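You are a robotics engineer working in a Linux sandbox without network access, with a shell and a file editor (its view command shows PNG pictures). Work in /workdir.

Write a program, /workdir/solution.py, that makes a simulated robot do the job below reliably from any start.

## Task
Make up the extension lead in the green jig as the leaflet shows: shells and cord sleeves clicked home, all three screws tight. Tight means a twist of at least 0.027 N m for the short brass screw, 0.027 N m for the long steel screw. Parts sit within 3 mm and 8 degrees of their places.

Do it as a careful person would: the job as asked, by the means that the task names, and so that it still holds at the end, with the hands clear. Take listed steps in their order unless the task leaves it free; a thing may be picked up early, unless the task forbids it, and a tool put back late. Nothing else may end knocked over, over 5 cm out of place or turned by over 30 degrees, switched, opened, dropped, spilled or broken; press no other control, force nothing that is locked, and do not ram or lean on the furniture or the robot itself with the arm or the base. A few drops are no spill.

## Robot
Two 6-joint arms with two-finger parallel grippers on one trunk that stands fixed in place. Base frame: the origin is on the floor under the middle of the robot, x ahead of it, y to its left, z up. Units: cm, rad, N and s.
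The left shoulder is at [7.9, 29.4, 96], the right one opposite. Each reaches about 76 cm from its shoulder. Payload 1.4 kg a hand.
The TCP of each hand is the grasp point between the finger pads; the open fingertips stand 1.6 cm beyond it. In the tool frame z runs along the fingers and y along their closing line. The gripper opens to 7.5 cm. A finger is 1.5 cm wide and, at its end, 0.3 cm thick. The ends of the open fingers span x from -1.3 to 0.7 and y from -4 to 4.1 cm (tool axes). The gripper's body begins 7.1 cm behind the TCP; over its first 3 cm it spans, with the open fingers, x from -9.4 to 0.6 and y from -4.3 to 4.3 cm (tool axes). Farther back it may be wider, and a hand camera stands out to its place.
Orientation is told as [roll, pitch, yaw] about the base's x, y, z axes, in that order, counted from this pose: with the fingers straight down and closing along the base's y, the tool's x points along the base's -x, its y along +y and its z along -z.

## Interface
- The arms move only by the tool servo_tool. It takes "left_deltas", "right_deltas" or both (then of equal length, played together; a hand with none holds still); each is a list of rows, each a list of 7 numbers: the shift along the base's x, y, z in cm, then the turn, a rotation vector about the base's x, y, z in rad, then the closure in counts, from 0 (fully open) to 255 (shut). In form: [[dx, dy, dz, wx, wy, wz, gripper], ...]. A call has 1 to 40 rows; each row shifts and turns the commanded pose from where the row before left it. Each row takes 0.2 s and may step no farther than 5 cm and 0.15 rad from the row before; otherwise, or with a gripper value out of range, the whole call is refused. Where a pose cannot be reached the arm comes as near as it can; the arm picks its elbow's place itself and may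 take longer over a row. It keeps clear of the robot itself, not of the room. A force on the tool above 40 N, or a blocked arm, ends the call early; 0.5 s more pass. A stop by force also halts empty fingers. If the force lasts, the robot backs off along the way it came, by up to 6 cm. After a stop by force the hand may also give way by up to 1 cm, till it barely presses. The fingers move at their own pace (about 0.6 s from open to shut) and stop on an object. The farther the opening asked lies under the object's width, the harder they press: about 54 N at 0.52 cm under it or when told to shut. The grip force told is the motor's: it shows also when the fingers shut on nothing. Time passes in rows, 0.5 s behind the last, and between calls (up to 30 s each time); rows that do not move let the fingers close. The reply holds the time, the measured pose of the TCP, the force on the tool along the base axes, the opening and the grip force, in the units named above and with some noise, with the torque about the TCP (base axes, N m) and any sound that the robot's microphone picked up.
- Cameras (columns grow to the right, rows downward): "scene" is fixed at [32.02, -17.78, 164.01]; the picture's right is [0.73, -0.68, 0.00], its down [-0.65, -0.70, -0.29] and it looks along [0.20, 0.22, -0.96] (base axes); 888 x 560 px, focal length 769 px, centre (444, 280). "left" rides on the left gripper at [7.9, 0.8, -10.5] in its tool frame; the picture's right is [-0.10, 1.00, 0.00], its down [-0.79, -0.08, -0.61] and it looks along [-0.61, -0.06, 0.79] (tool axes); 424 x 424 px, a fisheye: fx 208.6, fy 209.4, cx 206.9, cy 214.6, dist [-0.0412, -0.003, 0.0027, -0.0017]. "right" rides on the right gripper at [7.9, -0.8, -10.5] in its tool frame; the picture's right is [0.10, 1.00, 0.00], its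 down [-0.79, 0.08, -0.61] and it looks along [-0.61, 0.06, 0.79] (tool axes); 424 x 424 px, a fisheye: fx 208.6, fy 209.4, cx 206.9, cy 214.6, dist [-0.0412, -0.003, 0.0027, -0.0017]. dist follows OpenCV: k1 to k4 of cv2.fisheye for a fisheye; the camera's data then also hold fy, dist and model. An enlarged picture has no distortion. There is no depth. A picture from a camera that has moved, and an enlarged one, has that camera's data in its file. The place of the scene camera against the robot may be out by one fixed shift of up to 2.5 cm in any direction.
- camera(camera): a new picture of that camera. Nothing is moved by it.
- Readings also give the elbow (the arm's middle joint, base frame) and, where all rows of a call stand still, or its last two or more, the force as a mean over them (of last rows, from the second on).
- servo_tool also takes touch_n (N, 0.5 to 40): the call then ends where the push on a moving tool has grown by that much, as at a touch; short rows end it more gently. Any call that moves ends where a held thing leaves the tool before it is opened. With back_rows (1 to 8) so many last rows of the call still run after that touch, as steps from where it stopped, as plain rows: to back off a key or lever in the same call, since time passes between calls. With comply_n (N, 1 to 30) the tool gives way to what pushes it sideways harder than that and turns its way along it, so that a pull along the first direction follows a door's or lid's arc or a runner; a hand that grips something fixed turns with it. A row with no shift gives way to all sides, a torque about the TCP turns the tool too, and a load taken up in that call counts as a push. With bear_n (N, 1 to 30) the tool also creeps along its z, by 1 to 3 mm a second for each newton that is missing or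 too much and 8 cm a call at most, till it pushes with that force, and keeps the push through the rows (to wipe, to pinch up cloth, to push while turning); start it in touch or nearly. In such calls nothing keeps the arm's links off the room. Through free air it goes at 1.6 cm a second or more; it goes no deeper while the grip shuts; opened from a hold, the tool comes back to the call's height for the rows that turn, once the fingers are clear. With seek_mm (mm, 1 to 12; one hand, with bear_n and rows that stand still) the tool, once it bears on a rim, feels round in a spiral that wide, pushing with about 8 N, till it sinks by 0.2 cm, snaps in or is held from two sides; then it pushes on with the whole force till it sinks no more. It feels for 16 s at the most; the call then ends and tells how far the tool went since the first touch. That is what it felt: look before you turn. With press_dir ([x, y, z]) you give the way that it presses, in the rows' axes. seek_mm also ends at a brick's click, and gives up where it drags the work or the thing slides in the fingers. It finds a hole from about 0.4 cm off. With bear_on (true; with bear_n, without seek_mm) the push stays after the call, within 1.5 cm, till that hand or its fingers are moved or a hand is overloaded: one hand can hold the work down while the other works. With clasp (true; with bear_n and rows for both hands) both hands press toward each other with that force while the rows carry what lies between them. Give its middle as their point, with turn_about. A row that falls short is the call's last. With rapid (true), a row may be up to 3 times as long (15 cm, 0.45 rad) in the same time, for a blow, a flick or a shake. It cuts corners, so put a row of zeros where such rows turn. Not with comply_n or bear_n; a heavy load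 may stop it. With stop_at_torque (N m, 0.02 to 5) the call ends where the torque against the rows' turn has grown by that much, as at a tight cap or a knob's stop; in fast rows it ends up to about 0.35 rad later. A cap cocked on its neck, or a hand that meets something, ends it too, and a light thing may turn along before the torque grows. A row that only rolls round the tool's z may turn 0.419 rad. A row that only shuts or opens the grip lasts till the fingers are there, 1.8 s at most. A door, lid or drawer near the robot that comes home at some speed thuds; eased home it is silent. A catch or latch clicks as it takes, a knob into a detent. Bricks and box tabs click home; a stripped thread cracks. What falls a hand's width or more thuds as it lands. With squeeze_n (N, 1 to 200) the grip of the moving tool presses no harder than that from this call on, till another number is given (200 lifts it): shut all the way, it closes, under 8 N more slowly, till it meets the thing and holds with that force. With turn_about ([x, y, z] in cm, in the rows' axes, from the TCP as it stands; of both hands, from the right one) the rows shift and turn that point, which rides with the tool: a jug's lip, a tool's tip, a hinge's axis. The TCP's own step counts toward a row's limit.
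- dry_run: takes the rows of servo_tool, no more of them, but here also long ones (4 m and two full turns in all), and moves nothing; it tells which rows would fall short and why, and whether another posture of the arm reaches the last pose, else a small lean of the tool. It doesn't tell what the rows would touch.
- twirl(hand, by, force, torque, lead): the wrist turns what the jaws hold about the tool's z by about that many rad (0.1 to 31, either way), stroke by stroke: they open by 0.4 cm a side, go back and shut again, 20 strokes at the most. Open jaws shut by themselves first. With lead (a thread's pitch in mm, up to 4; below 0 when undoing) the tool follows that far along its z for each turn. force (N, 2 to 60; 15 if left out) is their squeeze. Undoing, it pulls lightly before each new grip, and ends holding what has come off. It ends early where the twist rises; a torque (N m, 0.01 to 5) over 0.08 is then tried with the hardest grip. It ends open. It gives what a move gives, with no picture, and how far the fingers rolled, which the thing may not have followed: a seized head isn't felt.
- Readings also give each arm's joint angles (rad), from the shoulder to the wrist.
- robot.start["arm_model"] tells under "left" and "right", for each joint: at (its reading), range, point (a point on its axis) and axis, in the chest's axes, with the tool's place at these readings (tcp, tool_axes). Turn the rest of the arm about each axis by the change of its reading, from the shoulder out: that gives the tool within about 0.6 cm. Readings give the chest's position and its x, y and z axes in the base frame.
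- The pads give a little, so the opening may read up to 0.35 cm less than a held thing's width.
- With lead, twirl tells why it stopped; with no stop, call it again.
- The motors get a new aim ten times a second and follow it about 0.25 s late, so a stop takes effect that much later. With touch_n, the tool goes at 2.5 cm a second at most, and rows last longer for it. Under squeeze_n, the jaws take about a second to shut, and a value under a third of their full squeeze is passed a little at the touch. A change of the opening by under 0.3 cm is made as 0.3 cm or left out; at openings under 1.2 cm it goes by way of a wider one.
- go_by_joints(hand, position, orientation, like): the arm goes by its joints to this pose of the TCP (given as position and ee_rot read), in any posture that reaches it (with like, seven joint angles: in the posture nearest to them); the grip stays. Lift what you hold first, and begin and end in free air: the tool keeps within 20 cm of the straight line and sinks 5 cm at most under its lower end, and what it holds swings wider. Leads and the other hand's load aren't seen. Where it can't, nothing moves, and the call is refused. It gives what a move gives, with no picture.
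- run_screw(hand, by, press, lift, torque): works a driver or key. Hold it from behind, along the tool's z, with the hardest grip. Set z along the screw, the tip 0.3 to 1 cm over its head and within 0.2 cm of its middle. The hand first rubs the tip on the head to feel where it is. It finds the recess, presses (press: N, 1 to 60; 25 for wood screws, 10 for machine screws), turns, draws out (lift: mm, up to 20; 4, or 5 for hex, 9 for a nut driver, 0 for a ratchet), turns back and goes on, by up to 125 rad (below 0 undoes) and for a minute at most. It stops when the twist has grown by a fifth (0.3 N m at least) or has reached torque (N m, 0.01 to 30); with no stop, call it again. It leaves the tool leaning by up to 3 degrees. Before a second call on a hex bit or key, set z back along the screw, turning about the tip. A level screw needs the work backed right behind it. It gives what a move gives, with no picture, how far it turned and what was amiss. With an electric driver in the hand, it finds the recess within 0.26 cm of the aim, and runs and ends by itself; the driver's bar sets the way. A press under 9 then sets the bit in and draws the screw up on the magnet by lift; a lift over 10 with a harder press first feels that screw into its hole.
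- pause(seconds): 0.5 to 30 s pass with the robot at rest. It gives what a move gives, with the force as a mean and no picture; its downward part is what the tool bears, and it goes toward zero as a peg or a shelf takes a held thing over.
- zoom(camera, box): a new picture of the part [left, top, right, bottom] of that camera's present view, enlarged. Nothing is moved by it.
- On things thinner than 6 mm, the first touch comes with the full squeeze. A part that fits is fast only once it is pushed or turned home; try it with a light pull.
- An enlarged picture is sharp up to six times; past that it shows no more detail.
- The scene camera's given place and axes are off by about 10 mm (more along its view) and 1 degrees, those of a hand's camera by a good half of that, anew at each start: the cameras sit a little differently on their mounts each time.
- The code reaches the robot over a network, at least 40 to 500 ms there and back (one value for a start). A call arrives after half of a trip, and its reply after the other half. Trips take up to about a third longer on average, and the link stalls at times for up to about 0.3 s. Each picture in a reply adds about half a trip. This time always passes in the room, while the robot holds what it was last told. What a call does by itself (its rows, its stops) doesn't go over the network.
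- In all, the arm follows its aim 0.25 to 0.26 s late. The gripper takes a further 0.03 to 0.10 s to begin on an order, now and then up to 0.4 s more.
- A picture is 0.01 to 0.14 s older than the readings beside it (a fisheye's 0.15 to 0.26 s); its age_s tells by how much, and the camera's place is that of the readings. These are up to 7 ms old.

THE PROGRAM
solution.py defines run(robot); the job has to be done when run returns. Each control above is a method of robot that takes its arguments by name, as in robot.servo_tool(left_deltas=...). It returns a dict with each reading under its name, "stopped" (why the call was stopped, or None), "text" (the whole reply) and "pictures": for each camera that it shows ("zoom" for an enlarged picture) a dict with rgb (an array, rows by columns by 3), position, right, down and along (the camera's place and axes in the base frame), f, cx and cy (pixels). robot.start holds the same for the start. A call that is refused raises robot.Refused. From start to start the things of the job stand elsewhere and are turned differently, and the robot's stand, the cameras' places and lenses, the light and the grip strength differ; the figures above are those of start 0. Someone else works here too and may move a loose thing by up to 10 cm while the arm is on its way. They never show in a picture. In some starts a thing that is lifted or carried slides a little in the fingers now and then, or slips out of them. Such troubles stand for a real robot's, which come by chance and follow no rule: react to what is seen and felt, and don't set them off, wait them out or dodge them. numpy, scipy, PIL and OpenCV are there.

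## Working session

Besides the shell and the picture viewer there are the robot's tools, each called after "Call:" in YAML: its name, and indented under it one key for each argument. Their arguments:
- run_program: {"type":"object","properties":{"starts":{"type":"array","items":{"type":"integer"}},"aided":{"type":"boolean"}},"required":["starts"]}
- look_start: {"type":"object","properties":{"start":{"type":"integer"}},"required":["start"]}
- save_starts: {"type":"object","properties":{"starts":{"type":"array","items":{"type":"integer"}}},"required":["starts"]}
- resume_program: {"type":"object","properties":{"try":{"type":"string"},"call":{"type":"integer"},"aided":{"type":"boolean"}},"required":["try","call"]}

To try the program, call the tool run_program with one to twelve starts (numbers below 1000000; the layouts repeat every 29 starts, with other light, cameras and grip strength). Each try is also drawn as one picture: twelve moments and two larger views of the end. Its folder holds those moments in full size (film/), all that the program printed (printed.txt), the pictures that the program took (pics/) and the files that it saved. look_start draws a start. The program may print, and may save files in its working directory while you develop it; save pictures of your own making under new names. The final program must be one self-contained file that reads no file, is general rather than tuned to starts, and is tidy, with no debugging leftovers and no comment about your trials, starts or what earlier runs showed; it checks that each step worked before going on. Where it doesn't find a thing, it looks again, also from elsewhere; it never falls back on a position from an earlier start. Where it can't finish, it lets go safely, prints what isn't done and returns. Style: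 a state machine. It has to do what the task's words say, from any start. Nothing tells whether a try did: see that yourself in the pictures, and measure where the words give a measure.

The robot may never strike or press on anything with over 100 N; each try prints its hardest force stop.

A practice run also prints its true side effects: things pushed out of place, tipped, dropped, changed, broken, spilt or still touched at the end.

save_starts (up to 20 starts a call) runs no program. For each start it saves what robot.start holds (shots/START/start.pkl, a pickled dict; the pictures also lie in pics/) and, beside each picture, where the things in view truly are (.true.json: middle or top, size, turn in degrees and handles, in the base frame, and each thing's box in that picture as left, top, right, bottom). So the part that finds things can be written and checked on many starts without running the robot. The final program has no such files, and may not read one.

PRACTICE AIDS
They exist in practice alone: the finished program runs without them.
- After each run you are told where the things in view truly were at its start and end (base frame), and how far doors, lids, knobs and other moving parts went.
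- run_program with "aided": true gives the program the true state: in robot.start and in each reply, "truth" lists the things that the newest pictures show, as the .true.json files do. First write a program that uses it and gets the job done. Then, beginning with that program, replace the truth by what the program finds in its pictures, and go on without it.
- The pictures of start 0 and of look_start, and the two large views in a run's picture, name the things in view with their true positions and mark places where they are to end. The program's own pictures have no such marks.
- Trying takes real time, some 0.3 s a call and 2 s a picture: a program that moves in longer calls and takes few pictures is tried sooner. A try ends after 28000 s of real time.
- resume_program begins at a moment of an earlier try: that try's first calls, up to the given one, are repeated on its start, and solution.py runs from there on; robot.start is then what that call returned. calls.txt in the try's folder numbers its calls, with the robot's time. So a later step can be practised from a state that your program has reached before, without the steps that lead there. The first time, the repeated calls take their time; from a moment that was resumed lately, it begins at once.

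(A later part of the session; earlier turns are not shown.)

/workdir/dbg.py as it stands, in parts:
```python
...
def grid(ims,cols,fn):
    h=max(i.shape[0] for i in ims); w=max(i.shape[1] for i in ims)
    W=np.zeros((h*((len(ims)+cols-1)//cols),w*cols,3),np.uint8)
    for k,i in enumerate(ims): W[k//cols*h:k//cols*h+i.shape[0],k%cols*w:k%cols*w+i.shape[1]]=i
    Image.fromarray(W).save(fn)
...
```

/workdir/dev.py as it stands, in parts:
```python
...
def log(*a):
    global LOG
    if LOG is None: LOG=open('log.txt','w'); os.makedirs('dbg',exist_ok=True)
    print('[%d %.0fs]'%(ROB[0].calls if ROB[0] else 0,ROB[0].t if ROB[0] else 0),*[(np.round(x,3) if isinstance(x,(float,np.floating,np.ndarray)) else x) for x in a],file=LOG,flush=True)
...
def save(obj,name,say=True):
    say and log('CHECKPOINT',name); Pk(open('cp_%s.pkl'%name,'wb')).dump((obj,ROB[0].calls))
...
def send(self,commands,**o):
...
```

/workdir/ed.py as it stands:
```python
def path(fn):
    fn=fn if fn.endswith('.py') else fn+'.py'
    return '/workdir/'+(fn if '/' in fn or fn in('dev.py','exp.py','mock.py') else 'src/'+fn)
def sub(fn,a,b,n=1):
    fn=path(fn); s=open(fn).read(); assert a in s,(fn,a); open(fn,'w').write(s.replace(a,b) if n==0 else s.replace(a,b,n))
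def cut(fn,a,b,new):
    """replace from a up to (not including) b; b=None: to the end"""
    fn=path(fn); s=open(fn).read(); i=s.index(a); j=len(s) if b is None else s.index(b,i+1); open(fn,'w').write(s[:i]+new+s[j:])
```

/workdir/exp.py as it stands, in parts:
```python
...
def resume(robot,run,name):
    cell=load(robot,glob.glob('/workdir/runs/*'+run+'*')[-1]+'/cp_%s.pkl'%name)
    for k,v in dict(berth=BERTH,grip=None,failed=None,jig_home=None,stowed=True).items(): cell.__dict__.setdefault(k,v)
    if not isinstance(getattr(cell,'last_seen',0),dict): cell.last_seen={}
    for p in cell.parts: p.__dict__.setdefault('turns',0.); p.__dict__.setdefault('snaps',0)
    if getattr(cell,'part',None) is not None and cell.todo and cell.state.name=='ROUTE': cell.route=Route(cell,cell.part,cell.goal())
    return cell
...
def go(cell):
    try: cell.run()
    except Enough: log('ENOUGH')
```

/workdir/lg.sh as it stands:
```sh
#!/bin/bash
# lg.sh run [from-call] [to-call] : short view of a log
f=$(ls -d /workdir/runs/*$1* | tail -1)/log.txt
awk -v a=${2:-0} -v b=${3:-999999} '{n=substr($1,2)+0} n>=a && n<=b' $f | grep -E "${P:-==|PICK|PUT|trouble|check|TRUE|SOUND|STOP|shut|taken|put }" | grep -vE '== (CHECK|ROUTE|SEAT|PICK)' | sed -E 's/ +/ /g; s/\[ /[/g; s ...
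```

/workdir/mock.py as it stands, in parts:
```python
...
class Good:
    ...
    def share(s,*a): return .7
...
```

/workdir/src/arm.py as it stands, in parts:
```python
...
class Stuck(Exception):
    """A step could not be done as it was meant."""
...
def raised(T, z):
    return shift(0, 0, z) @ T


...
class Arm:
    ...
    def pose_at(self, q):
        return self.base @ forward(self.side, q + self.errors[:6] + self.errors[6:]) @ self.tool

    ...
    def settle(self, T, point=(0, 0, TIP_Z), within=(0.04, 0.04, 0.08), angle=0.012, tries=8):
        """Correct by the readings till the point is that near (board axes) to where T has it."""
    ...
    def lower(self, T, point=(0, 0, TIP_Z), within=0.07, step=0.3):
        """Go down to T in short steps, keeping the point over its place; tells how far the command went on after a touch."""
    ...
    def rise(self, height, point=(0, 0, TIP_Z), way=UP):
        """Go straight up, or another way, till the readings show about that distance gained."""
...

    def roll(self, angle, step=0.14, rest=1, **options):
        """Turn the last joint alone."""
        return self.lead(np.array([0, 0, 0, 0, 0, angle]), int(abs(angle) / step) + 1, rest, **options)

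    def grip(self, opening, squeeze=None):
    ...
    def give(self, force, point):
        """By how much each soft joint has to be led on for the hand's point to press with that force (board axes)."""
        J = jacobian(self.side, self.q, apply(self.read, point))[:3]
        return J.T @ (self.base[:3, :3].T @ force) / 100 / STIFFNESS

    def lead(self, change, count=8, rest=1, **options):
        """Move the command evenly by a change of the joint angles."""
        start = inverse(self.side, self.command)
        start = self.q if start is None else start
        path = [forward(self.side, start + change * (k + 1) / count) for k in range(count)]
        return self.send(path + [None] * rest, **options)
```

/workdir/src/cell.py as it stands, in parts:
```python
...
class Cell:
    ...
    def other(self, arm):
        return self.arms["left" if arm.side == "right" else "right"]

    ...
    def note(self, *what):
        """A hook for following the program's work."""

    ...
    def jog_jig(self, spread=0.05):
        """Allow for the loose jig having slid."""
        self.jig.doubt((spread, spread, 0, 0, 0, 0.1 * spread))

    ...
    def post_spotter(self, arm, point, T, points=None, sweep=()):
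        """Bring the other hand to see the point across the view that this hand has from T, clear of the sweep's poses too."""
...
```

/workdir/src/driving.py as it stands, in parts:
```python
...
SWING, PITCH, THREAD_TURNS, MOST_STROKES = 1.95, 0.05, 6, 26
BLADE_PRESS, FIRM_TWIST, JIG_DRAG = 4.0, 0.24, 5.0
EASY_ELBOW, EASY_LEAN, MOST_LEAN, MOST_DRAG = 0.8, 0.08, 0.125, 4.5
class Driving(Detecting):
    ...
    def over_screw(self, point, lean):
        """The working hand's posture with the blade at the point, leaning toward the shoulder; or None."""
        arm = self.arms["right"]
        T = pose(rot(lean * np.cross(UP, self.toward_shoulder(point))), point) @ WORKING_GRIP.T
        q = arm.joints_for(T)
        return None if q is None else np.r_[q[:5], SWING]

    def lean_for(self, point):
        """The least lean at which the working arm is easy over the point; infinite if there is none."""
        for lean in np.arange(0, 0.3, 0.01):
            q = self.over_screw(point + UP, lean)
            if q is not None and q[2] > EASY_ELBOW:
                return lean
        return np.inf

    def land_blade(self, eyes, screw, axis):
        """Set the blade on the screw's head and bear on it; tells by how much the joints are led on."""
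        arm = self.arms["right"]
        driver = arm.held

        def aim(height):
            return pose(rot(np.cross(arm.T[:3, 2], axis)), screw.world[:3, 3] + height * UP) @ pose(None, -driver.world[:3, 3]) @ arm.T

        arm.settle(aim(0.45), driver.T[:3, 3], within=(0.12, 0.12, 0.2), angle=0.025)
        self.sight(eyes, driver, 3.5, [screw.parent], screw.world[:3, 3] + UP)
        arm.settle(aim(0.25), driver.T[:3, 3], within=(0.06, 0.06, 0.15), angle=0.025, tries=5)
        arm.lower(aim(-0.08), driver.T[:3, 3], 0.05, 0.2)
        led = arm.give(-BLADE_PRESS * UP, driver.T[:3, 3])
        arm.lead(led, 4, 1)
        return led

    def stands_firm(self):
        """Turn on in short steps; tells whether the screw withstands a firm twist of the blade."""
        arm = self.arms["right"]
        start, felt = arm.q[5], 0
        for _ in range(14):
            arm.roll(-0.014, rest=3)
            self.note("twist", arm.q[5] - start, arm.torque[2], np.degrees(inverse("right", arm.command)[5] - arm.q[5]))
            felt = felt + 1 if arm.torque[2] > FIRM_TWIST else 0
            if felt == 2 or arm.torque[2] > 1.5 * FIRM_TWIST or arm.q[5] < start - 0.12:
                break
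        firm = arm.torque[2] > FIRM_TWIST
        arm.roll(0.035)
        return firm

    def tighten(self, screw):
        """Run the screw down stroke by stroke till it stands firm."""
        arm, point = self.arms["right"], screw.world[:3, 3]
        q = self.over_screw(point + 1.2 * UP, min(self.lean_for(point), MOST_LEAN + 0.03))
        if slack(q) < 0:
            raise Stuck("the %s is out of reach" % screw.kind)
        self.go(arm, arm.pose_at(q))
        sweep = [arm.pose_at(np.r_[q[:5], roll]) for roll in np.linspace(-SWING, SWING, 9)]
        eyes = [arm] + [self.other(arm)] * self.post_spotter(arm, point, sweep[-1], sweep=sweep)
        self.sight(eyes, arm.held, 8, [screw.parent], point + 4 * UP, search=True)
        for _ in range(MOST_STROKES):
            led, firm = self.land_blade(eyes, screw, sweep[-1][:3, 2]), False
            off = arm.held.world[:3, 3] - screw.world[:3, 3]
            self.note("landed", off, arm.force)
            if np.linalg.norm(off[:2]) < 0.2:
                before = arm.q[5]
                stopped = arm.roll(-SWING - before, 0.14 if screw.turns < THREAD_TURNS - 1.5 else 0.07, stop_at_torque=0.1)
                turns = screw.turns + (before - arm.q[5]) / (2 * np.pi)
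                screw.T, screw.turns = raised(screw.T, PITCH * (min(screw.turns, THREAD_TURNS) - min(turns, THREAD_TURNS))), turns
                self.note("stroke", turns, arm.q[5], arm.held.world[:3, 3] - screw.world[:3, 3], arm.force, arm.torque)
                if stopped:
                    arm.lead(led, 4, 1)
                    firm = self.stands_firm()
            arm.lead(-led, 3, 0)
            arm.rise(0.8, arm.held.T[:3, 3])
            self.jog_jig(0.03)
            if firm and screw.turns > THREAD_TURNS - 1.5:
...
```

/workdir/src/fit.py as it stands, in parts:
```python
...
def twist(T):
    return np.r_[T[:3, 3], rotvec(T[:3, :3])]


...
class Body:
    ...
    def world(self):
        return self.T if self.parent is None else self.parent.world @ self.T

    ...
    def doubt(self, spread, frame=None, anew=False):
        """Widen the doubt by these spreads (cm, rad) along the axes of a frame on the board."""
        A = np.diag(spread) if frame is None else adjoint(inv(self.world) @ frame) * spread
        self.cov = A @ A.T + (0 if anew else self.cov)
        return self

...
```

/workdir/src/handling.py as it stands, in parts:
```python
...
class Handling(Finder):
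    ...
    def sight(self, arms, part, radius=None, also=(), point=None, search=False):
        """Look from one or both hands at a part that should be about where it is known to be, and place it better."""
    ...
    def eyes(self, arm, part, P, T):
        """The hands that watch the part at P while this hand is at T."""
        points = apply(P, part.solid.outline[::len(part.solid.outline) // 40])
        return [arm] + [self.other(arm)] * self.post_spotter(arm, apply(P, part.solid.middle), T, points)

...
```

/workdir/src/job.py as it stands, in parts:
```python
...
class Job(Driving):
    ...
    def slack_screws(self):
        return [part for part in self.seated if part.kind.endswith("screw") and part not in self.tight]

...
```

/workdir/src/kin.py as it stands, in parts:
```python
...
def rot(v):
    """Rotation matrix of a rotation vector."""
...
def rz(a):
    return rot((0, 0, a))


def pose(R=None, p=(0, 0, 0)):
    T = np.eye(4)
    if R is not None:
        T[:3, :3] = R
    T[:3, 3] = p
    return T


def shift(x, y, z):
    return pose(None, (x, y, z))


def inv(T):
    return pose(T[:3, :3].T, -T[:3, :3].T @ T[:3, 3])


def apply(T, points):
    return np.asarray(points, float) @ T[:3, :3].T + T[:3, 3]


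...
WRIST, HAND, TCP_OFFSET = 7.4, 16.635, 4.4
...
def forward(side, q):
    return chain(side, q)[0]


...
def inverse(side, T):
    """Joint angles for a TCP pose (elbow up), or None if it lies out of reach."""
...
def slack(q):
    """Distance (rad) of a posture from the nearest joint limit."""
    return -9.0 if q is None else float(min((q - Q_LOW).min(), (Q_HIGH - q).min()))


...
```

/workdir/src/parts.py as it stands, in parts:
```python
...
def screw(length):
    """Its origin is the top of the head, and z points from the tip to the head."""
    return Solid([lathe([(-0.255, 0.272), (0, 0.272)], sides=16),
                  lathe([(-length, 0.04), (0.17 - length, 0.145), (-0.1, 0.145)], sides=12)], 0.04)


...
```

```bash
cd /workdir; cat src/handling.py; grep -n -A12 "def sight" src/*.py | head -5
```

```text
from search import *

# ---------------------------------------------------------------- taking parts up and putting them down

HOVER, SQUEEZE, PUSHES = 2.2, 15, (6, 11, 15, 18, 21, 24, 27, 30)
PICK_DROPS = (0, 0.04, 0.08)


class Hold:
    """An arm with a grip on a part: the hand's pose, how far it stays too high, the opening to come and go with, the cost."""

    def __init__(self, arm, grip, T, drop, opening, cost):
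        self.arm, self.grip, self.T, self.drop, self.opening, self.cost = arm, grip, T, drop, opening, cost


def fits(width, grip):
    """Whether fingers that have shut to that width can have the part between them."""
    return max(grip.width - 0.4, 0.35 * grip.width) < width < grip.width + 0.2


def sideways(T):
    return T[2, 2] > -0.39


def way_out(T):
    """Upward, but along the faces of the fingers; backward for a hand that comes from the side."""
    return -T[:3, 2] if sideways(T) else unit(UP - T[2, 1] * T[:3, 1])


def backed(T, distance):
    return shift(*distance * way_out(T)) @ T


def strain(arm, *poses):
    """A cost for coming near the arm's limits at these poses; infinite beyond them."""
    cost = 0.0
    for T in poses:
        q = arm.joints_for(T)
        if slack(q) < 0.04 or q[2] < 0.42:
            return np.inf
        cost = max(cost, 0.4 / np.sin(min(q[2] - FORE_BEND, 1.5)) - 0.4 + 3 * max(0, 0.12 - slack(q)))
    return cost


class Handling(Finder):
    def hold(self, arm, part, P, grip, drops=(0,)):
        """The Hold for this grip on the part if it were at P (or so little above it), or None."""
        if grip.T[:3, 2] @ P[2, :3] > -0.4 or strain(arm, P @ grip.T, raised(P @ grip.T, HOVER)) == np.inf:
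            return None
        things = self.obstacles(part)
        for drop in drops:
            T = raised(P @ grip.T, drop)
            if gap(arm.solids(T, grip.width), things, 0.1) < 0.05:
                continue
            beside = things + [Body(raised(P, drop), part.solid)]
            rooms = []
            for margin in (0.55, 0.35, 0.22):
                room = 0.25
                for height in (0.2, 0.9, 1.8):
                    room = room > 0.04 and gap(arm.solids(backed(T, height), grip.width + 2 * margin), beside, room)
                if room > 0.04 and gap(arm.solids(T, grip.width + 2 * margin)[:2], beside, 0.1) > 0.02:
                    rooms.append((4 * max(0, 0.2 - room) + 0.55 - margin, margin))
                    if room >= 0.2:
                        break
            if rooms:
                cost, margin = min(rooms)
                return Hold(arm, grip, T, drop, grip.width + 2 * margin, cost + strain(arm, T, raised(T, HOVER)) + 1.5 * (drop - drops[0]))
        return None

    def sight(self, arms, part, radius=None, also=(), point=None, search=False):
        """Look from one or both hands at a part that should be about where it is known to be, and place it better."""
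        point, radius = part.middle if point is None else point, radius or part.solid.radius + 1.5
        shots, cov = [(arm, arm.picture(point, radius)) for arm in arms], part.cov
        holder = next((arm for arm in self.arms.values() if arm.held is part), None)
        for attempt, search in enumerate((search, True)):
            fit = self.fit(shots, [part, *also], search)
            if attempt == 0 and fit.lengths(self.jig)[1] > 250 and fit.share(self.jig) < 0.28:
                fit.undo()
                self.find_jig(arms[-1])
                fit = self.fit(shots, [part, *also], search)
            if len(shots) > 1 and fit.share(None, shots[1][1]) < 0.35:
                fit.undo()
                shots = shots[:1]
                fit = self.fit(shots, [part, *also], search)
            if fit.share() > 0.33 and fit.evidence(part) > (4 if holder is None else -1.5):
                self.accept(fit)
                return fit
            fit.undo()
            if holder is None:
                part.doubt((0.4, 0.4, 0.1, 0.03, 0.03, 0.15), pose(None, part.middle))
            else:
                part.doubt((0.3, 0.02, 0.3, 0.02, 0.2, 0.02), holder.T @ shift(0, 0, 1))
        part.cov = cov
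        raise Lost("the %s is not where it was" % part.kind)

    def eyes(self, arm, part, P, T):
        """The hands that watch the part at P while this hand is at T."""
        points = apply(P, part.solid.outline[::len(part.solid.outline) // 40])
        return [arm] + [self.other(arm)] * self.post_spotter(arm, apply(P, part.solid.middle), T, points)

    def grasp(self, part, hold, squeeze):
        """Shut the fingers on a part; tells the hands that watch it, and by what motion the hand missed its grip."""
        arm, grip = hold.arm, hold.grip
        arm.grip(hold.opening)
        self.go(arm, backed(part.world @ grip.T, HOVER))
        eyes = self.eyes(arm, part, part.world, part.world @ grip.T)
        arm.settle(backed(part.world @ grip.T, HOVER - 0.4), within=(0.25, 0.25, 0.3), angle=0.03)
        part.doubt((0.06, 0.06, 0.02, 0.01, 0.01, 0.02), pose(None, part.middle))
        self.sight(eyes, part)
        arm.settle(backed(part.world @ grip.T, 0.8), within=(0.1, 0.1, 0.15), angle=0.02)
        self.sight(eyes, part)
        T = raised(part.world @ grip.T, hold.drop)
        touches = gap(arm.solids(raised(T, -0.12), hold.opening), self.obstacles(part), 0.1) < 0.02
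        if sideways(T):
            arm.settle(T, within=0.07, angle=0.025)
        else:
            arm.lower(raised(T, -0.15 * touches))
        off = twist(inv(part.world @ grip.T) @ arm.T)
        arm.grip(0, squeeze)
        self.note("shut", off, arm.width, grip.width, arm.grip_force)
        if not fits(arm.width, grip):
            arm.grip(hold.opening)
            arm.rise(HOVER, way=way_out(arm.T))
            raise Lost("the fingers missed the %s" % part.kind)
        return eyes, off

    def pick(self, part, hold, squeeze=SQUEEZE, lift=3.0):
        arm, grip = hold.arm, hold.grip
        eyes, off = self.grasp(part, hold, squeeze)
        arm.take_over(part, grip, off, (0.07, 0.03, 0.07, 0.03, 0.03, 0.015))
        arm.rise(lift)
        if grip.width > 0.8:
            self.sight(eyes, part)

    def let_go(self, arm, opening, onto=None):
        part, arm.held = arm.held, None
        part.attach(onto)
        arm.grip(opening)
        arm.rise(HOVER, way=way_out(arm.T))
        part.doubt((0.1, 0.1, 0.15, 0.04, 0.04, 0.04), pose(None, part.middle), anew=True)

    def put(self, hold, onto, seat, mouth):
        """Lower the held part onto its seat on another body; it begins to enter at the mouth's height above it."""
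        arm = hold.arm
        part, drop = arm.held, hold.drop

        def aim(height):
            return raised(onto.world @ seat, height) @ inv(part.T)

        def point():
            return apply(part.T, np.r_[part.solid.middle[:2], part.solid.low[2]])

        self.go(arm, aim(mouth + 1.2))
        eyes = self.eyes(arm, part, raised(onto.world @ seat, mouth), aim(mouth))
        arm.settle(aim(mouth + 0.7), point(), within=(0.25, 0.25, 0.25), angle=0.03)
        self.sight(eyes, part, also=[onto])
        arm.settle(aim(mouth + 0.2), point(), within=(0.06, 0.06, 0.1))
        self.sight(eyes, part, also=[onto])
        arm.settle(aim(mouth + 0.1), point(), within=(0.05, 0.05, 0.15))
        arm.set_on(aim(drop + 0.1), point())
        self.note("put", arm.miss(aim(drop), point()), arm.force)
        self.let_go(arm, hold.opening, onto)
        self.jog_jig()
        part.T = seat
        self.sight(eyes, part, also=[onto])
        self.note("seat", part.kind, twist(inv(seat) @ part.T))

    def withdraw(self, arm):
        """Draw a hand back from the other hand, or up from whatever it is near."""
        other = self.other(arm)
        solids = arm.solids(arm.T, loaded=True)
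        if arm.held is None and gap(solids, other.bodies + [other.held] * (other.held is not None), 1.5) < 1.5:
            arm.glide(shift(*-4.0 * arm.T[:3, 2]), step=0.4)
        elif gap(solids, self.obstacles(), 1.5) < 1.5:
            arm.rise(HOVER, way=way_out(arm.T) if arm.held is None else UP)
        self.make_room(arm)

    def fingertip(self, spot, turns, fits_at):
        """The cost, and the arm, its pose and its fingertip's point, for touching a spot with the shut hand in one of the turns."""
        def judge(item):
            cost, arm, T, point = item
            room = fits_at(arm, T)
            return room > 0.03 and (cost + 4 * (0.2 - room), (arm, T, point))

        options = []
        for arm, yaw, pitch in product(self.arms.values(), turns, np.radians([0, -12, 12, -24, 24])):
            R, point = rz(yaw) @ DOWN @ ry(pitch), pad_point(pitch, 0.03)
            T = pose(R, spot - R @ point)
            cost = strain(arm, T, raised(T, HOVER)) + 3 * (pitch - 0.1) ** 2
            if cost < np.inf:
                q = arm.joints_for(T)
                yielding = np.abs(jacobian(arm.side, q, apply(forward(arm.side, q), point))[2] / STIFFNESS).max()
                cost += 0.1 * np.abs(q - arm.q).sum() + max(0, 0.35 - slack(q)) + 5 * max(0, yielding - 0.6)
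                options.append((cost, (cost, arm, T, point)))
        return cheapest(options, judge)

    def come_over(self, arm, T, point, part, also=()):
        """Bring the shut fingers just over their pose T by a part, looking at it; tells T as it is then known."""
        beside = apply(inv(part.world), apply(T, point))
        arm.grip(0, SQUEEZE)
        self.go(arm, raised(T, 1.6))
        for height, within in ((1.2, 0.25), (0.6, 0.07)):
            arm.settle(raised(T, height), point, within=(within, within, 0.3), angle=0.03)
            self.sight([arm], part, also=also)
            T = shift(*apply(part.world, beside) - apply(T, point)) @ T
        return T

    def press(self, part, spot, snaps):
        """Press on a spot of a part (its own axes), harder and harder, till it has that many snaps home."""
        things = self.obstacles()
        best = self.fingertip(apply(part.world, spot), np.radians(np.arange(0, 360, 30)),
                              lambda arm, T: gap(arm.solids(raised(T, 0.25), 0.0), things, 0.2))[1]
        if best is None:
            raise Stuck("no fingertip gets at the place to be pressed")
        (arm, T, point), before, led = best, part.T, np.zeros(6)
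        T, heard = self.come_over(arm, T, point, part, [part.parent]), arm.clicks - part.snaps
        if np.linalg.norm((part.T - before)[:2, 3]) > 0.25:
            raise Lost("the %s has been moved" % part.kind)
        arm.lower(raised(T, -0.1), point, 0.1)
        for force in PUSHES:
            step = arm.give(-force * UP, point) - led
            stopped = arm.lead(step, 4, 2)
            led = 0 * led if stopped else led + step
            self.note("press", force, arm.force, apply(arm.T, point))
            if stopped or arm.clicks - heard >= snaps:
                break
        arm.lead(-led, 6)
        self.jog_jig()
        arm.rise(HOVER)
        part.snaps = max(0, arm.clicks - heard)
        part.doubt((0.05, 0.05, 0.2, 0.04, 0.04, 0.02), pose(None, part.middle), anew=True)
        self.sight([arm], part, also=[part.parent])
src/handling.py:70:    def sight(self, arms, part, radius=None, also=(), point=None, search=False):
src/handling.py-71-        """Look from one or both hands at a part that should be about where it is known to be, and place it better."""
src/handling.py-72-        point, radius = part.middle if point is None else point, radius or part.solid.radius + 1.5
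src/handling.py-73-        shots, cov = [(arm, arm.picture(point, radius)) for arm in arms], part.cov
src/handling.py-74-        holder = next((arm for arm in self.arms.values() if arm.held is part), None)
```

```bash
cd /workdir; cat src/job.py
```

```text
from driving import *

# ---------------------------------------------------------------- the job, as a state machine

Step = namedtuple("Step", "kind onto seats mouth drops snaps spots", defaults=[0, ()])
POLES = (POLE_Y, -POLE_Y)
BLOCK, PLUG, BLOCK_LID, PLUG_LID = "cream lower shell", "white lower shell", "cream upper shell", "white upper shell"
NECK_SPOTS = [(x, 0, 0.14) for x in (-0.6, -0.45, -0.8)]

# A part begins to enter at the mouth's height above its seat, is let go within the drops above it,
# and is pressed at the spots till its snaps are heard.
LEAFLET = [
    Step(BLOCK, "jig", [(0, BLOCK_Y, JIG_SEAT)], 1.25, (0, 0.6)),
    Step(PLUG, "jig", [(PLUG_X, PLUG_Y, JIG_SEAT)], 1.05, (0, 0.5)),
    *[Step("prong", PLUG, [(-2.25, y, 0.55) for y in POLES], 0.5, (0, 0.2))] * 2,
    *[Step("rail", BLOCK, [(RAIL_X, y, 0.75) for y in POLES], 0.7, (0, 0.3))] * 2,
    Step("black sleeve", BLOCK, [(5.02, 0, 0.86)], 0.45, (0, 0.1), 1, NECK_SPOTS),
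    Step("white sleeve", PLUG, [(2.07, 0, 0.66)], 0.45, (0, 0.1), 1, NECK_SPOTS),
    Step(BLOCK_LID, BLOCK, [(0, 0, BLOCK_SEAM)], 0.6, (0, 0.4), 2, [(x, 0, 1.13) for x in (-0.5, 2.6, -3.0)]),
    Step(PLUG_LID, PLUG, [(0, 0, PLUG_SEAM)], 0.5, (0, 0.3), 2, [(x, 0, 0.66) for x in (0.15, -1.1, 0.8)]),
    *[Step("steel screw", BLOCK_LID, [(x, 0, 1.37) for x in BLOCK_SCREWS], 1.56, (0.44, 0.64))] * 2,
    Step("brass screw", PLUG_LID, [(PLUG_SCREW, 0, 0.9)], 1.2, (0.3, 0.6)),
]
SCATTERED = ((BLOCK_LID, 1), ("rail", 2), ("prong", 2), ("brass screw", 1), ("steel screw", 2))
SCATTER, TROUBLES_PER_STEP = np.array([-24.0, -2.0, 0.0]), 8

State = Enum("State", "SURVEY NEXT FIND SHOVE PICK ROUTE PASS LAY SEAT CHECK PRESS DRAG FETCH TIGHTEN STOW RESTORE RECOVER FINISH END")


class Job(Driving):
    def __init__(self, robot):
        super().__init__(robot)
        self.todo, self.seated, self.tight = list(LEAFLET), [], []
        self.part = self.grip = self.route = self.how = self.seat = self.trouble = self.failed = self.jig_home = None
        self.troubles, self.stowed, self.state = 0, True, State.SURVEY

    def run(self):
        while self.state is not State.END:
            self.note("state", self.state.name)
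            try:
                self.state = getattr(self, "on_" + self.state.name.lower())()
            except (Stuck, self.robot.Refused) as trouble:
                self.note("trouble", trouble)
                self.trouble, self.failed, self.troubles = trouble, self.state, self.troubles + 1
                self.state = State.FINISH if self.troubles > TROUBLES_PER_STEP else State.RECOVER

    @property
    def holder(self):
        return next((arm for arm in self.arms.values() if arm.held is not None), None)

    @property
    def wanted(self):
        return self.todo[0].kind if self.todo else "screwdriver"

    @property
    def slack_screws(self):
        return [part for part in self.seated if part.kind.endswith("screw") and part not in self.tight]

    def loose(self, kind):
        return [part for part in self.parts if part.kind == kind and part not in self.seated]

    def goal(self):
        step = self.todo[0]
        onto = next(body for body in [self.jig] + self.seated if body.kind == step.onto)
        taken = [part.T[:3, 3] for part in self.seated if part.parent is onto]
        free = [seat for seat in step.seats if all(np.linalg.norm(place - seat) > 0.7 for place in taken)]
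        return Goal(onto, [shift(*seat) @ S for seat in free for S in likenesses(step.kind)], step.mouth, step.drops)

    def onward(self):
        """The state that takes up the work from where it stands."""
        if self.todo:
            return State.PICK if self.holder is None else State.ROUTE
        if self.slack_screws:
            return State.DRAG if self.holder is None and self.jig_home is None and self.drag_needed(self.slack_screws) is not None else State.FETCH
        if not self.stowed:
            return State.FETCH if self.holder is None else State.STOW
        return State.FINISH if self.jig_home is None else State.RESTORE

    def step_done(self):
        self.seated.append(self.part)
        self.todo.pop(0)
        return State.NEXT

    # ---- states

    def on_survey(self):
        left, right = self.arms["left"], self.arms["right"]
        right.follow([PARKED])
        self.register(left)
        left.follow([PARKED])
        self.register(right)
        self.parts = [Part(kind, T).doubt((0.05, 0.05, 0.03, 0.01, 0.01, 0.01)) for kind, T in HOMES.items()]
        self.learn_arm(right, [(0, 0, 0), (12, 0, 0), (-12, -3, 0), (0, 0, 0)])
        self.learn_arm(left, [(-14, -3, 0), (-26, -3, 0), (-4, -3, 0), (-20, -4, 0)])
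        for arm in (left, right):
            self.calibrate_fingers(arm)
        shots = self.scan([tile for tile in TILES if -45 < tile[0] < 0 and tile[1] < 7])
        for kind, count in SCATTERED:
            self.locate(kind, shots, count)
        return State.NEXT

    def on_next(self):
        self.part, self.troubles, self.berth = self.holder and self.holder.held, 0, BERTH
        return self.onward()

    def on_find(self):
        """Look for a part of the present step, in widening rings round where it was last seen."""
        distances = np.linalg.norm((TILES - self.last_seen.get(self.wanted, SCATTER))[:, :2], axis=1)
        for near, far in ((-1, 7), (7, 15), (15, 28), (28, np.inf)):
            if self.locate(self.wanted, self.scan([tile for tile, d in zip(TILES, distances) if near < d <= far])):
                return self.onward()
        raise Stuck("no %s is to be seen" % self.wanted)

    def on_pick(self):
        routes = [Route(self, part, self.goal()) for part in self.loose(self.todo[0].kind)]
        if not routes:
            return State.FIND
        _, hold, self.route = min(((*route.first_hold(), route) for route in routes), key=lambda option: option[0])
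        self.part = self.route.part
        if hold is None:
            return State.SHOVE
        self.grip = hold.grip
        self.pick(self.part, hold)
        return State.ROUTE

    def on_shove(self):
        self.troubles += 1
        if self.troubles > TROUBLES_PER_STEP:
            raise Stuck("the fingers cannot get at the %s" % self.part.kind)
        self.seek(self.shove(self.part, [part for part in self.parts if part not in self.seated and part.kind in GRIPS]))
        return State.PICK

    def on_route(self):
        arm = self.holder
        if "screw" in self.part.kind:
            self.inspect(arm)
        self.route = self.route or Route(self, self.part, self.goal())
        name, self.how = self.route.next_step(arm)
        return State[name]

    def on_pass(self):
        self.grip = self.how.grip
        self.hand_over(self.holder, self.how)
        return State.ROUTE

    def on_lay(self):
        hold, place = self.how
        self.put(hold, self.board, place, 0.6)
        return State.PICK

    def on_seat(self):
        hold, self.seat = self.how
        self.put(hold, self.route.goal.onto, self.seat, self.todo[0].mouth)
        self.route = self.how = None
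        return State.CHECK

    def on_check(self):
        step, off = self.todo[0], twist(inv(self.seat) @ self.part.T)
        self.note("check", step.kind, off)
        if np.hypot(*off[:2]) > 0.2 or off[2] > (0.55 if step.spots else 0.17) or np.hypot(*off[3:5]) > (0.4 if "sleeve" in step.kind else 0.14):
            raise Stuck("the %s does not sit in its place" % step.kind)
        return State.PRESS if step.spots else self.step_done()

    def on_press(self):
        step = self.todo[0]
        for spot in step.spots:
            self.press(self.part, spot, step.snaps)
            self.note("pressed", self.part.snaps, twist(inv(self.seat) @ self.part.T))
            if self.part.snaps >= step.snaps:
                return self.step_done()
        raise Stuck("the %s does not click" % self.part.kind)

    def on_drag(self):
        way, home = self.drag_needed(self.slack_screws), self.jig.T[:3, 3]
        self.drag_jig(home + way)
        self.jig_home = home
        return State.NEXT

    def on_fetch(self):
        if self.holder is None:
            self.part = next(iter(self.loose("screwdriver")), None)
            if self.part is None:
                return State.FIND
            hold, self.stowed = self.driver_hold(self.part.world), False
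            if hold is None:
                raise Stuck("the fingers cannot get at the screwdriver")
            self.pick(self.part, hold, 25, 6.0)
        if not self.slack_screws:
            return State.STOW
        if self.holder.side == "left":
            self.pass_driver(self.holder)
        return State.TIGHTEN

    def on_tighten(self):
        screw = self.slack_screws[0]
        self.tighten(screw)
        self.tight.append(screw)
        return State.NEXT

    def on_stow(self):
        if self.holder.side == "right":
            self.pass_driver(self.holder)
        self.stow_driver()
        if np.linalg.norm(self.part.middle - apply(HOMES["screwdriver"], self.part.solid.middle)) > 1.5:
            raise Stuck("the screwdriver does not stand in its holder")
        self.stowed = True
        return State.NEXT

    def on_restore(self):
        self.drag_jig(self.jig_home)
        self.jig_home = None
        return State.NEXT

    def on_recover(self):
        """Get the hands clear, see what has become of the part in work, and go on from there."""
        arm, self.route = self.holder, None
        dropped = arm is not None and arm.emptied
        if dropped:
            self.part.attach(None)
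            arm.held = None
        for each in self.arms.values():
            self.withdraw(each)
        if self.failed is State.SURVEY:
            return State.SURVEY
        if isinstance(self.trouble, Crowded):
            self.berth = min(self.berth + 1, BERTH + 2)
        elif self.todo and self.grip is not None:
            shun(self.wanted, self.grip)
        if self.holder is not None and self.failed in (State.ROUTE, State.RECOVER):
            self.set_down(self.holder)
        if self.holder is not None:
            self.park(self.other(self.holder))
            self.inspect(self.holder)
        elif self.part in self.parts:
            self.seek(self.part) if dropped else self.revisit(self.part)
        return self.onward()

    def on_finish(self):
        """Let go of what is held, take the hands away, and tell what is not done."""
        for arm in self.arms.values():
            with suppress(Stuck, self.robot.Refused):
                if arm.held is not None and not arm.emptied:
                    self.stow_driver() if arm.side == "left" and not self.todo else self.set_down(arm)
        for arm in self.arms.values():
            arm.held = None
            with suppress(Stuck, self.robot.Refused):
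                self.withdraw(arm)
                self.park(arm)
        undone = ["%s not fitted" % step.kind for step in self.todo] + ["%s not tight" % screw.kind for screw in self.slack_screws]
        undone += ["screwdriver not put back"] * (not self.stowed) + ["jig not put back"] * (self.jig_home is not None)
        print("Not done (%s): %s." % (self.trouble, ", ".join(undone)) if undone else "The extension lead is made up.")
        return State.END


def run(robot):
    Job(robot).run()
```

```bash
cd /workdir; cat ed.py | head -20; python3 - <<'X'
from ed import *
cut('driving','    def land_blade(','    def stands_firm(','''    def sight_blade(self, eyes, screw):
        """See where the blade is; the screwdriver creeps round the fingers' closing line as it works."""
        arm, point = self.arms["right"], screw.world[:3, 3] + 2 * UP
        for spread, search in ((0.008, False), (0.025, True)):
            arm.held.doubt((0.01, 0.005, 0.02, 0.001, spread, 0), arm.T @ shift(-TCP_OFFSET, 0, -7))
            if self.sight(eyes[::-1], arm.held, 4, [screw.parent], point, search).share(arm.held) > 0.52:
                break

    def land_blade(self, eyes, screw, axis, press):
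        """Set the blade on the screw's head and bear on it; tells by how much the joints are led on."""
        arm = self.arms["right"]
        driver = arm.held

        def aim(height):
            return pose(rot(np.cross(arm.T[:3, 2], axis)), screw.world[:3, 3] + height * UP) @ pose(None, -driver.world[:3, 3]) @ arm.T

        arm.settle(aim(0.45), driver.T[:3, 3], within=(0.12, 0.12, 0.2), angle=0.025)
        self.sight_blade(eyes, screw)
        arm.settle(aim(0.25), driver.T[:3, 3], within=(0.06, 0.06, 0.15), angle=0.025, tries=5)
        arm.lower(aim(-0.08), driver.T[:3, 3], 0.05, 0.2)
        led = arm.give(-press * UP, driver.T[:3, 3])
        arm.lead(led, 4, 1)
        return led

''')
sub('arm','''    def roll(self, angle, step=0.14, rest=1, **options):
        """Turn the last joint alone."""
        return self.lead(np.array([0, 0, 0, 0, 0, angle]), int(abs(angle) / step) + 1, rest, **options)
''','''    def roll(self, angle, point, step=0.14, rest=1, **options):
        """Turn about the direction of the last joint's axis, through a point of the hand that lies near that axis."""
        pivot = shift(*apply(self.tool, point))
        turns = np.linspace(0, angle, int(abs(angle) / step) + 2)[1:]
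        return self.send([self.command @ pivot @ pose(rz(ROLL_SENSE * turn)) @ inv(pivot) for turn in turns] + [None] * rest, **options)
''')
X
grep -n "roll(" src/*.py; python3 - <<'X'
import sys; sys.path.insert(0,'/workdir/src')
from kin import *
q=np.array([.4,.9,1,1.1,0,0.]); A=forward('right',q); q[5]+=.1; print(twist(inv(A)@forward('right',q)))
X
```

```text
def path(fn):
    fn=fn if fn.endswith('.py') else fn+'.py'
    return '/workdir/'+(fn if '/' in fn or fn in('dev.py','exp.py','mock.py') else 'src/'+fn)
def sub(fn,a,b,n=1):
    fn=path(fn); s=open(fn).read(); assert a in s,(fn,a); open(fn,'w').write(s.replace(a,b) if n==0 else s.replace(a,b,n))
def cut(fn,a,b,new):
    """replace from a up to (not including) b; b=None: to the end"""
    fn=path(fn); s=open(fn).read(); i=s.index(a); j=len(s) if b is None else s.index(b,i+1); open(fn,'w').write(s[:i]+new+s[j:])
src/arm.py:284:    def roll(self, angle, point, step=0.14, rest=1, **options):
src/driving.py:131:            arm.roll(-0.014, rest=3)
src/driving.py:137:        arm.roll(0.035)
src/driving.py:156:                stopped = arm.roll(-SWING - before, 0.14 if screw.turns < THREAD_TURNS - 1.5 else 0.07, stop_at_torque=0.1)
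src/driving.py:168:            arm.roll(SWING - arm.q[5], stop_at_torque=0.1)Traceback (most recent call last):
  File "<stdin>", line 3, in <module>
NameError: name 'twist' is not defined. Did you mean: 'list'?
```

```bash
cd /workdir; python3 - <<'X'
import sys; sys.path.insert(0,'/workdir/src')
from hand import *
q=np.array([.4,.9,1,1.1,0,0.]); A=forward('right',q); q[5]+=.1; print(twist(inv(A)@forward('right',q)))
A=forward('left',q); q[5]+=.1; print(twist(inv(A)@forward('left',q)))
X
```

```text
[-2.19816728e-02 -4.39267033e-01 -1.42108547e-14 -5.20999589e-19
 -4.33014280e-18 -1.00000000e-01]
[-2.19816728e-02 -4.39267033e-01  0.00000000e+00  1.61684745e-18
 -1.00756250e-18 -1.00000000e-01]
```

```bash
cd /workdir; python3 - <<'X'
from ed import *
sub('arm','rz(ROLL_SENSE * turn)','rz(-turn)')
cut('driving','    def stands_firm(',None,'''    def stands_firm(self):
        """Turn on in short steps; tells whether the screw withstands a firm twist of the blade."""
        arm = self.arms["right"]
        start, felt, tip = arm.q[5], 0, arm.held.T[:3, 3]
        for _ in range(14):
            arm.roll(-0.01, tip, rest=3)
            self.note("twist", arm.q[5] - start, arm.torque[2], np.degrees(inverse("right", arm.command)[5] - arm.q[5]))
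            felt = felt + 1 if arm.torque[2] > FIRM_TWIST else 0
            if felt == 2 or arm.torque[2] > 1.5 * FIRM_TWIST or arm.q[5] < start - 0.12:
                break
        firm = arm.torque[2] > FIRM_TWIST
        arm.roll(0.035, tip)
        return firm

    def stroke(self, eyes, screw, axis, press=BLADE_PRESS, pace=0.07):
        """Land the blade, turn it as far as the wrist goes, and lift it off; tells whether the screw stood firm."""
        arm = self.arms["right"]
        led, firm, tip = self.land_blade(eyes, screw, axis, press), False, arm.held.T[:3, 3]
        off = arm.held.world[:3, 3] - screw.world[:3, 3]
        self.note("landed", off, arm.force, "tip", tip + (TCP_OFFSET, 0, 0))
        if np.linalg.norm(off[:2]) < 0.2:
            before = arm.q[5]
            stopped = arm.roll(-SWING - before, tip, 0.14 if screw.turns < THREAD_TURNS - 1.5 else pace, stop_at_torque=0.1)
            turns = screw.turns + (before - arm.q[5]) / (2 * np.pi)
            screw.T, screw.turns = raised(screw.T, PITCH * (min(screw.turns, THREAD_TURNS) - min(turns, THREAD_TURNS))), turns
            self.note("stroke", turns, arm.q[5], arm.held.world[:3, 3] - screw.world[:3, 3], arm.force, arm.torque)
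            if stopped:
                arm.lead(led, 4, 1)
                firm = self.stands_firm()
        arm.lead(-led, 3, 0)
        arm.rise(0.8, tip)
        self.jog_jig(0.03)
        arm.roll(SWING - arm.q[5], tip, stop_at_torque=0.1)
        return firm

    def tighten(self, screw):
        """Run the screw down stroke by stroke till it stands firm."""
        arm, point = self.arms["right"], screw.world[:3, 3]
        q = self.over_screw(point + 1.2 * UP, min(self.lean_for(point), MOST_LEAN + 0.03))
        if slack(q) < 0:
            raise Stuck("the %s is out of reach" % screw.kind)
        self.go(arm, arm.pose_at(q))
        sweep = [arm.pose_at(np.r_[q[:5], roll]) for roll in np.linspace(-SWING, SWING, 9)]
        eyes = [arm] + [self.other(arm)] * self.post_spotter(arm, point, sweep[-1], sweep=sweep)
        self.sight(eyes, arm.held, 8, [screw.parent], point + 4 * UP, search=True)
        self.dev = eyes, screw, sweep[-1][:3, 2]
        for _ in range(MOST_STROKES):
            if self.stroke(eyes, screw, sweep[-1][:3, 2]) and screw.turns > THREAD_TURNS - 1.5:
                return
        raise Stuck("the %s does not come tight" % screw.kind)
''')
X
cat > solution.py <<'X'
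import sys; sys.path.insert(0,'/workdir')
from exp import *
import driving
def run(robot):
    cell=resume(robot,'061','1549'); driving.MOST_STROKES=13
    try: cell.tighten(cell.slack_screws[0])
    except Stuck as e: log('STUCK',e)
    save(cell,'down')
    for press,pace in ((4,.07),(9,.07),(4,.14),(9,.14)):
        for k in range(4): log('RESULT',press,pace,cell.stroke(*cell.dev,press,pace))
X
```

```text
(no output)
```

Call:
resume_program:
  try: "061_start0"
  call: 1549
  aided: true

```text
start 0: the program ran to its end; ended at 4198 s after 505 calls; force stops 0; side effects: el driver is still touched; picture: runs/062_start0/film.png
truly, at the start (base frame, cm): brass prong middle [51.5, 6.3, 73.3], turned 98.0 degrees; brass contact rail middle [49.3, 27.2, 72.2], turned 156.0 degrees; brass prong middle [46.6, 7.3, 73.3], turned 139.0 degrees; brass contact rail middle [48.4, 12.8, 73.5], turned 2.0 degrees; white lower shell middle [60.8, 4.5, 74.0], turned -90.0 degrees; cream lower shell middle [61.0, 13.5, 74.0], turned -90.0 degrees; white upper shell middle [54.6, 4.5, 74.0], turned -90.0 degrees; cream upper shell middle [54.3, 13.5, 73.6], turned -90.0 degrees; white cord sleeve middle [57.0, -21.1, 74.0], turned -90.0 degrees; black cord sleeve middle [51.2, -21.6, 74.0], turned -90.0 degrees; long steel screw middle [55.1, 21.5, 73.2], turned 63.0 degrees; long steel screw middle [42.3, 21.3, 72.2], turned 157.0 degrees; yellow flat screwdriver middle [60.1, 21.8, 79.7], turned -90.0 degrees; green jig middle [53.8, -7.0, 74.4], turned -90.0 degrees; lead work board middle [53.8, -10.0, 74.6], turned -90.0 degrees; short grey cord middle [53.8, -34.6, 73.3]
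truly, at the end (base frame, cm): brass prong middle [53.5, -8.4, 75.0], turned -94.0 degrees; brass contact rail middle [49.6, -7.8, 75.2], turned -92.0 degrees; brass prong middle [55.4, -8.5, 75.0], turned -93.0 degrees; brass contact rail middle [47.7, -7.8, 75.2], turned -92.0 degrees; white lower shell middle [54.3, -10.7, 74.8], turned -92.0 degrees; cream lower shell middle [48.6, -8.3, 74.9], turned -92.0 degrees; white upper shell middle [54.3, -10.7, 75.5], turned -92.0 degrees; cream upper shell middle [48.6, -8.3, 75.9], turned -92.0 degrees; white cord sleeve middle [54.3, -12.0, 75.2], turned -94.0 degrees; black cord sleeve middle [48.5, -13.1, 75.3], turned -88.0 degrees; short brass screw middle [54.3, -10.2, 75.6], turned 136.0 degrees; long steel screw middle [48.6, -9.2, 75.6], turned -18.0 degrees; long steel screw middle [48.7, -6.4, 75.9], turned -157.0 degrees; yellow flat screwdriver middle [48.4, -8.8, 84.1], turned -67.0 degrees; green jig middle [51.2, -8.4, 74.4], turned -92.0 degrees; lead work board middle [53.5, -10.1, 74.6], turned -91.0 degrees
```

```bash
cd /workdir; P='landed|stroke|twist|==|STOP|RESULT|STUCK|SOUND' W=130 ./lg.sh 062 | head -100; grep -o "screwdriver:[0-9.]*" runs/062*/log.txt | cut -d: -f2 | tr '\n' ' '
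```

```text
[1563] landed [-0.06 -0.104 -0.125] [0.853 -2.299 3.853] tip [0.021 0.143 8.094]
[1564] stroke 0.62 -1.943 [0.116 -0.291 -0.178] [0.865 -1.678 2.967] [-0.001 -0.139 -0.033]
[1578] landed [-0.044 -0.133 -0.094] [0.078 -0.754 2.284] tip [0.016 0.217 8.08 ]
[1579] stroke 1.238 -1.95 [0.135 -0.214 -0.15 ] [-0.033 -1.083 3.576] [0.049 -0.12 -0.012]
[1589] landed [-0.004 -0.14 -0.103] [-0.639 -0.62 5.483] tip [-0.024 0.3 8.079]
[1590] stroke 1.86 -1.947 [0.173 -0.233 -0.208] [1.143 -3.589 3.326] [0.019 -0.14 0.007]
[1602] landed [0.074 -0.06 -0.092] [0.274 0.383 5.012] tip [-0.029 0.362 8.066]
[1603] stroke 2.479 -1.95 [0.191 -0.22 -0.164] [0.856 -2.672 2.745] [0.009 -0.13 0.007]
[1617] landed [-0.08 -0.045 -0.132] [0.674 -0.777 3.087] tip [-0.039 0.385 8.068]
[1618] stroke 3.099 -1.945 [0.141 -0.331 -0.145] [0.858 -1.604 4.17 ] [-0.002 -0.179 -0.024]
[1635] landed [0.02 0.055 -0.085] [0.866 -0.904 4.186] tip [-0.013 0.401 8.058]
[1636] stroke 3.719 -1.946 [0.171 -0.271 -0.13 ] [0.361 -1.783 3.463] [-0.072 -0.149 -0.014]
[1655] landed [0.045 -0.125 -0.105] [-0.503 2.108 4.346] tip [0.015 0.398 8.062]
[1656] stroke 4.338 -1.944 [0.17 -0.151 -0.129] [-0.517 0.52 3.81 ] [0.038 -0.21 -0.015]
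[1676] landed [-0.053 -0.043 -0.103] [0.477 0.678 5.219] tip [0.078 0.38 8.066]
[1677] stroke 4.956 -1.945 [0.128 -0.243 -0.152] [0.181 0.888 4.922] [0.007 -0.261 0.044]
[1692] landed [0.039 -0.228 -0.112] [0.373 -0.873 3.084] tip [0.128 0.359 8.067]
[1709] landed [-0.074 -0.049 -0.123] [0.484 0.512 3.715] tip [0.149 0.339 8.071]
[1711] stroke 5.575 -1.936 [0.182 0.071 -0.139] [-0.227 0.384 5.309] [0.048 -0.23 -0.025]
[1727] landed [0.08 -0.053 -0.112] [-0.431 0.082 5.501] tip [0.217 0.304 8.064]
[1729] stroke 6.191 -1.938 [0.077 0.131 -0.165] [0.965 -0.811 4.489] [0.007 -0.261 0.024]
[1749] landed [-0.055 -0.062 -0.091] [0.574 -0.295 3.998] tip [0.288 0.262 8.064]
[1751] stroke 6.806 -1.93 [-0.485 0.033 -0.129] [0.768 -1.28 3.177] [-0.011 -0.12 -0.013]
[1764] landed [-0.044 -0.034 -0.088] [-0.024 -0.375 3.392] tip [0.337 0.22 8.059]
[1766] stroke 7.42 -1.922 [-0.127 -0.138 -0.156] [1.059 -2.085 3.261] [0.008 -0.131 0.037]
[1769] STUCK the steel screw does not come tight
[1782] landed [0.024 -0.041 -0.116] [-0.509 1.125 3.623] tip [0.369 0.175 8.062]
[1784] stroke 8.034 -1.927 [-0.148 -0.104 -0.14 ] [0.071 -0.685 3.786] [0.028 -0.141 0.007]
[1787] RESULT 4 0.07 False
[1800] landed [0.004 -0.159 -0.099] [0.876 -0.769 2.689] tip [0.387 0.146 8.06 ]
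[1802] stroke 8.648 -1.925 [-0.111 -0.139 -0.143] [-0.625 -0.757 2.88 ] [0.029 -0.12 -0.002]
[1805] RESULT 4 0.07 False
[1813] landed [0.044 -0.228 -0.093] [-0.123 -0.467 3.09 ] tip [0.403 0.113 8.071]
[1816] RESULT 4 0.07 False
[1832] landed [-0.082 -0.067 -0.1 ] [0.477 -0.474 3.093] tip [0.408 0.101 8.071]
[1834] stroke 9.265 -1.929 [-0.571 -0.056 -0.096] [-1.292 2.827 3.956] [-0.132 -0.15 0.046]
[1837] RESULT 4 0.07 False
[1847] landed [-0.083 -0.258 -0.202] [0.447 -0.873 7.585] tip [0.429 0.082 8.067]
[1850] RESULT 9 0.07 False
[1863] landed [-0.059 -0.115 -0.196] [-1.04 0.532 8.108] tip [0.432 0.069 8.074]
[1865] stroke 9.883 -1.928 [-0.725 -0.123 -0.207] [0.346 0.082 9.706] [-0.004 -0.4 -0.019]
[1868] RESULT 9 0.07 False
[1886] landed [-0.129 -0.119 -0.209] [0.541 -0.707 9.09 ] tip [0.446 0.064 8.069]
[1888] stroke 10.497 -1.928 [-0.903 -0.186 -0.245] [2.014 -3.22 8.943] [0.056 -0.371 0.032]
[1891] RESULT 9 0.07 False
[1906] landed [-0.088 -0.161 -0.227] [1.526 -2.019 9.167] tip [0.451 0.061 8.065]
[1908] stroke 11.11 -1.922 [-0.784 -0.065 -0.174] [-1.138 1.694 9.933] [-0.034 -0.4 0.011]
[1911] RESULT 9 0.07 False
[1922] landed [-0.102 0.037 -0.093] [0.063 -0.426 5.692] tip [0.469 0.056 8.059]
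[1923] stroke 11.722 -1.925 [-0.567 -0.051 -0.133] [-0.828 0.286 5.603] [-0.023 -0.24 -0.005]
[1926] RESULT 4 0.14 False
[1940] landed [-0.054 0.042 -0.103] [-0.423 -0.083 3.997] tip [0.47 0.052 8.062]
[1941] stroke 12.337 -1.923 [-0.426 0.074 -0.118] [0.375 0.095 4.605] [-0.002 -0.16 0.006]
[1944] RESULT 4 0.14 False
[1955] landed [0.024 -0.048 -0.123] [-1.826 0.21 4.995] tip [0.475 0.047 8.06 ]
[1956] stroke 12.949 -1.928 [-0.014 -0.042 -0.178] [-0.035 -0.227 5.796] [-0.023 -0.24 0.005]
[1959] RESULT 4 0.14 False
[1969] landed [-0.041 -0.056 -0.119] [-0.42 0.41 4.308] tip [0.486 0.042 8.056]
[1970] stroke 13.562 -1.925 [0.047 -0.011 -0.16 ] [2.333 -4.591 2.914] [0.019 -0.119 -0.053]
[1973] RESULT 4 0.14 False
[1985] landed [-0.101 -0.349 -0.215] [1.72 -3.004 8.447] tip [0.496 0.032 8.055]
[1988] RESULT 9 0.14 False
[2000] landed [-0.042 -0.174 -0.213] [-0.258 -0.789 8.784] tip [0.496 0.027 8.056]
[2001] stroke 14.18 -1.929 [-0.3 -0.113 -0.209] [-0.559 -1.175 8.273] [-0.004 -0.35 0.002]
[2004] RESULT 9 0.14 False
[2017] landed [-0.031 -0.116 -0.213] [1.549 -0.687 7.796] tip [0.51 0.026 8.058]
[2018] STOPPED stopped in row 18 (right hand): the torque grew by the amount asked; the commanded pose is now the measured one
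[2018] stroke 14.519 -0.209 [-0.112 -0.19 -0.197] [-0.195 0.117 -0.699] [-0.031 -0.053 0.149]
[2020] twist -0.003 0.153 -0.035
[2021] twist -0.016 0.103 0.118
[2022] twist -0.022 0.132 -0.121
[2023] twist -0.038 0.132 0.198
[2024] twist -0.05 0.152 0.305
[2025] twist -0.059 0.122 0.227
[2026] twist -0.071 0.072 0.364
[2027] twist -0.086 0.112 0.588
[2028] twist -0.098 0.073 0.737
[2029] twist -0.109 0.033 0.735
[2030] twist -0.117 0.022 0.62
[2031] twist -0.128 0.041 0.702
[2037] RESULT 9 0.14 False
[2051] landed [-0.047 -0.235 -0.227] [0.724 -2.98 7.841] tip [0.44 0.014 8.067]
[2054] RESULT 9 0.14 False
0.70 0.61 0.61 0.57 0.59 0.62 0.59 0.60 0.59 0.57 0.59 0.57 0.58 0.58 0.59 0.59 0.58 0.58 0.59 0.59 0.59 0.60 0.60 0.61 0.59 0.61 0.61 0.62 0.60 0.62 
```

```bash
cd /workdir; ls runs/062*/dbg | grep jpg | tr '\n' ' '; python3 - <<'X'
from dbg import *
import glob
ims=[]
for n in (2,6,12,16,22,26):
    im=np.array(Image.open('runs/062_start0/dbg/%04d.jpg'%n))
    for k in (0,424): ims.append(cv2.resize(im[100:380,k+72:k+352],(420,420),interpolation=cv2.INTER_CUBIC))
grid(ims,4,'pics/a.png')
X
```

```text
0001.jpg 0002.jpg 0003.jpg 0004.jpg 0005.jpg 0006.jpg 0007.jpg 0008.jpg 0009.jpg 0010.jpg 0011.jpg 0012.jpg 0013.jpg 0014.jpg 0015.jpg 0016.jpg 0017.jpg 0018.jpg 0019.jpg 0020.jpg 0021.jpg 0022.jpg 0023.jpg 0024.jpg 0025.jpg 0026.jpg 0027.jpg 0028.jpg 0029.jpg 0030.jpg 
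```

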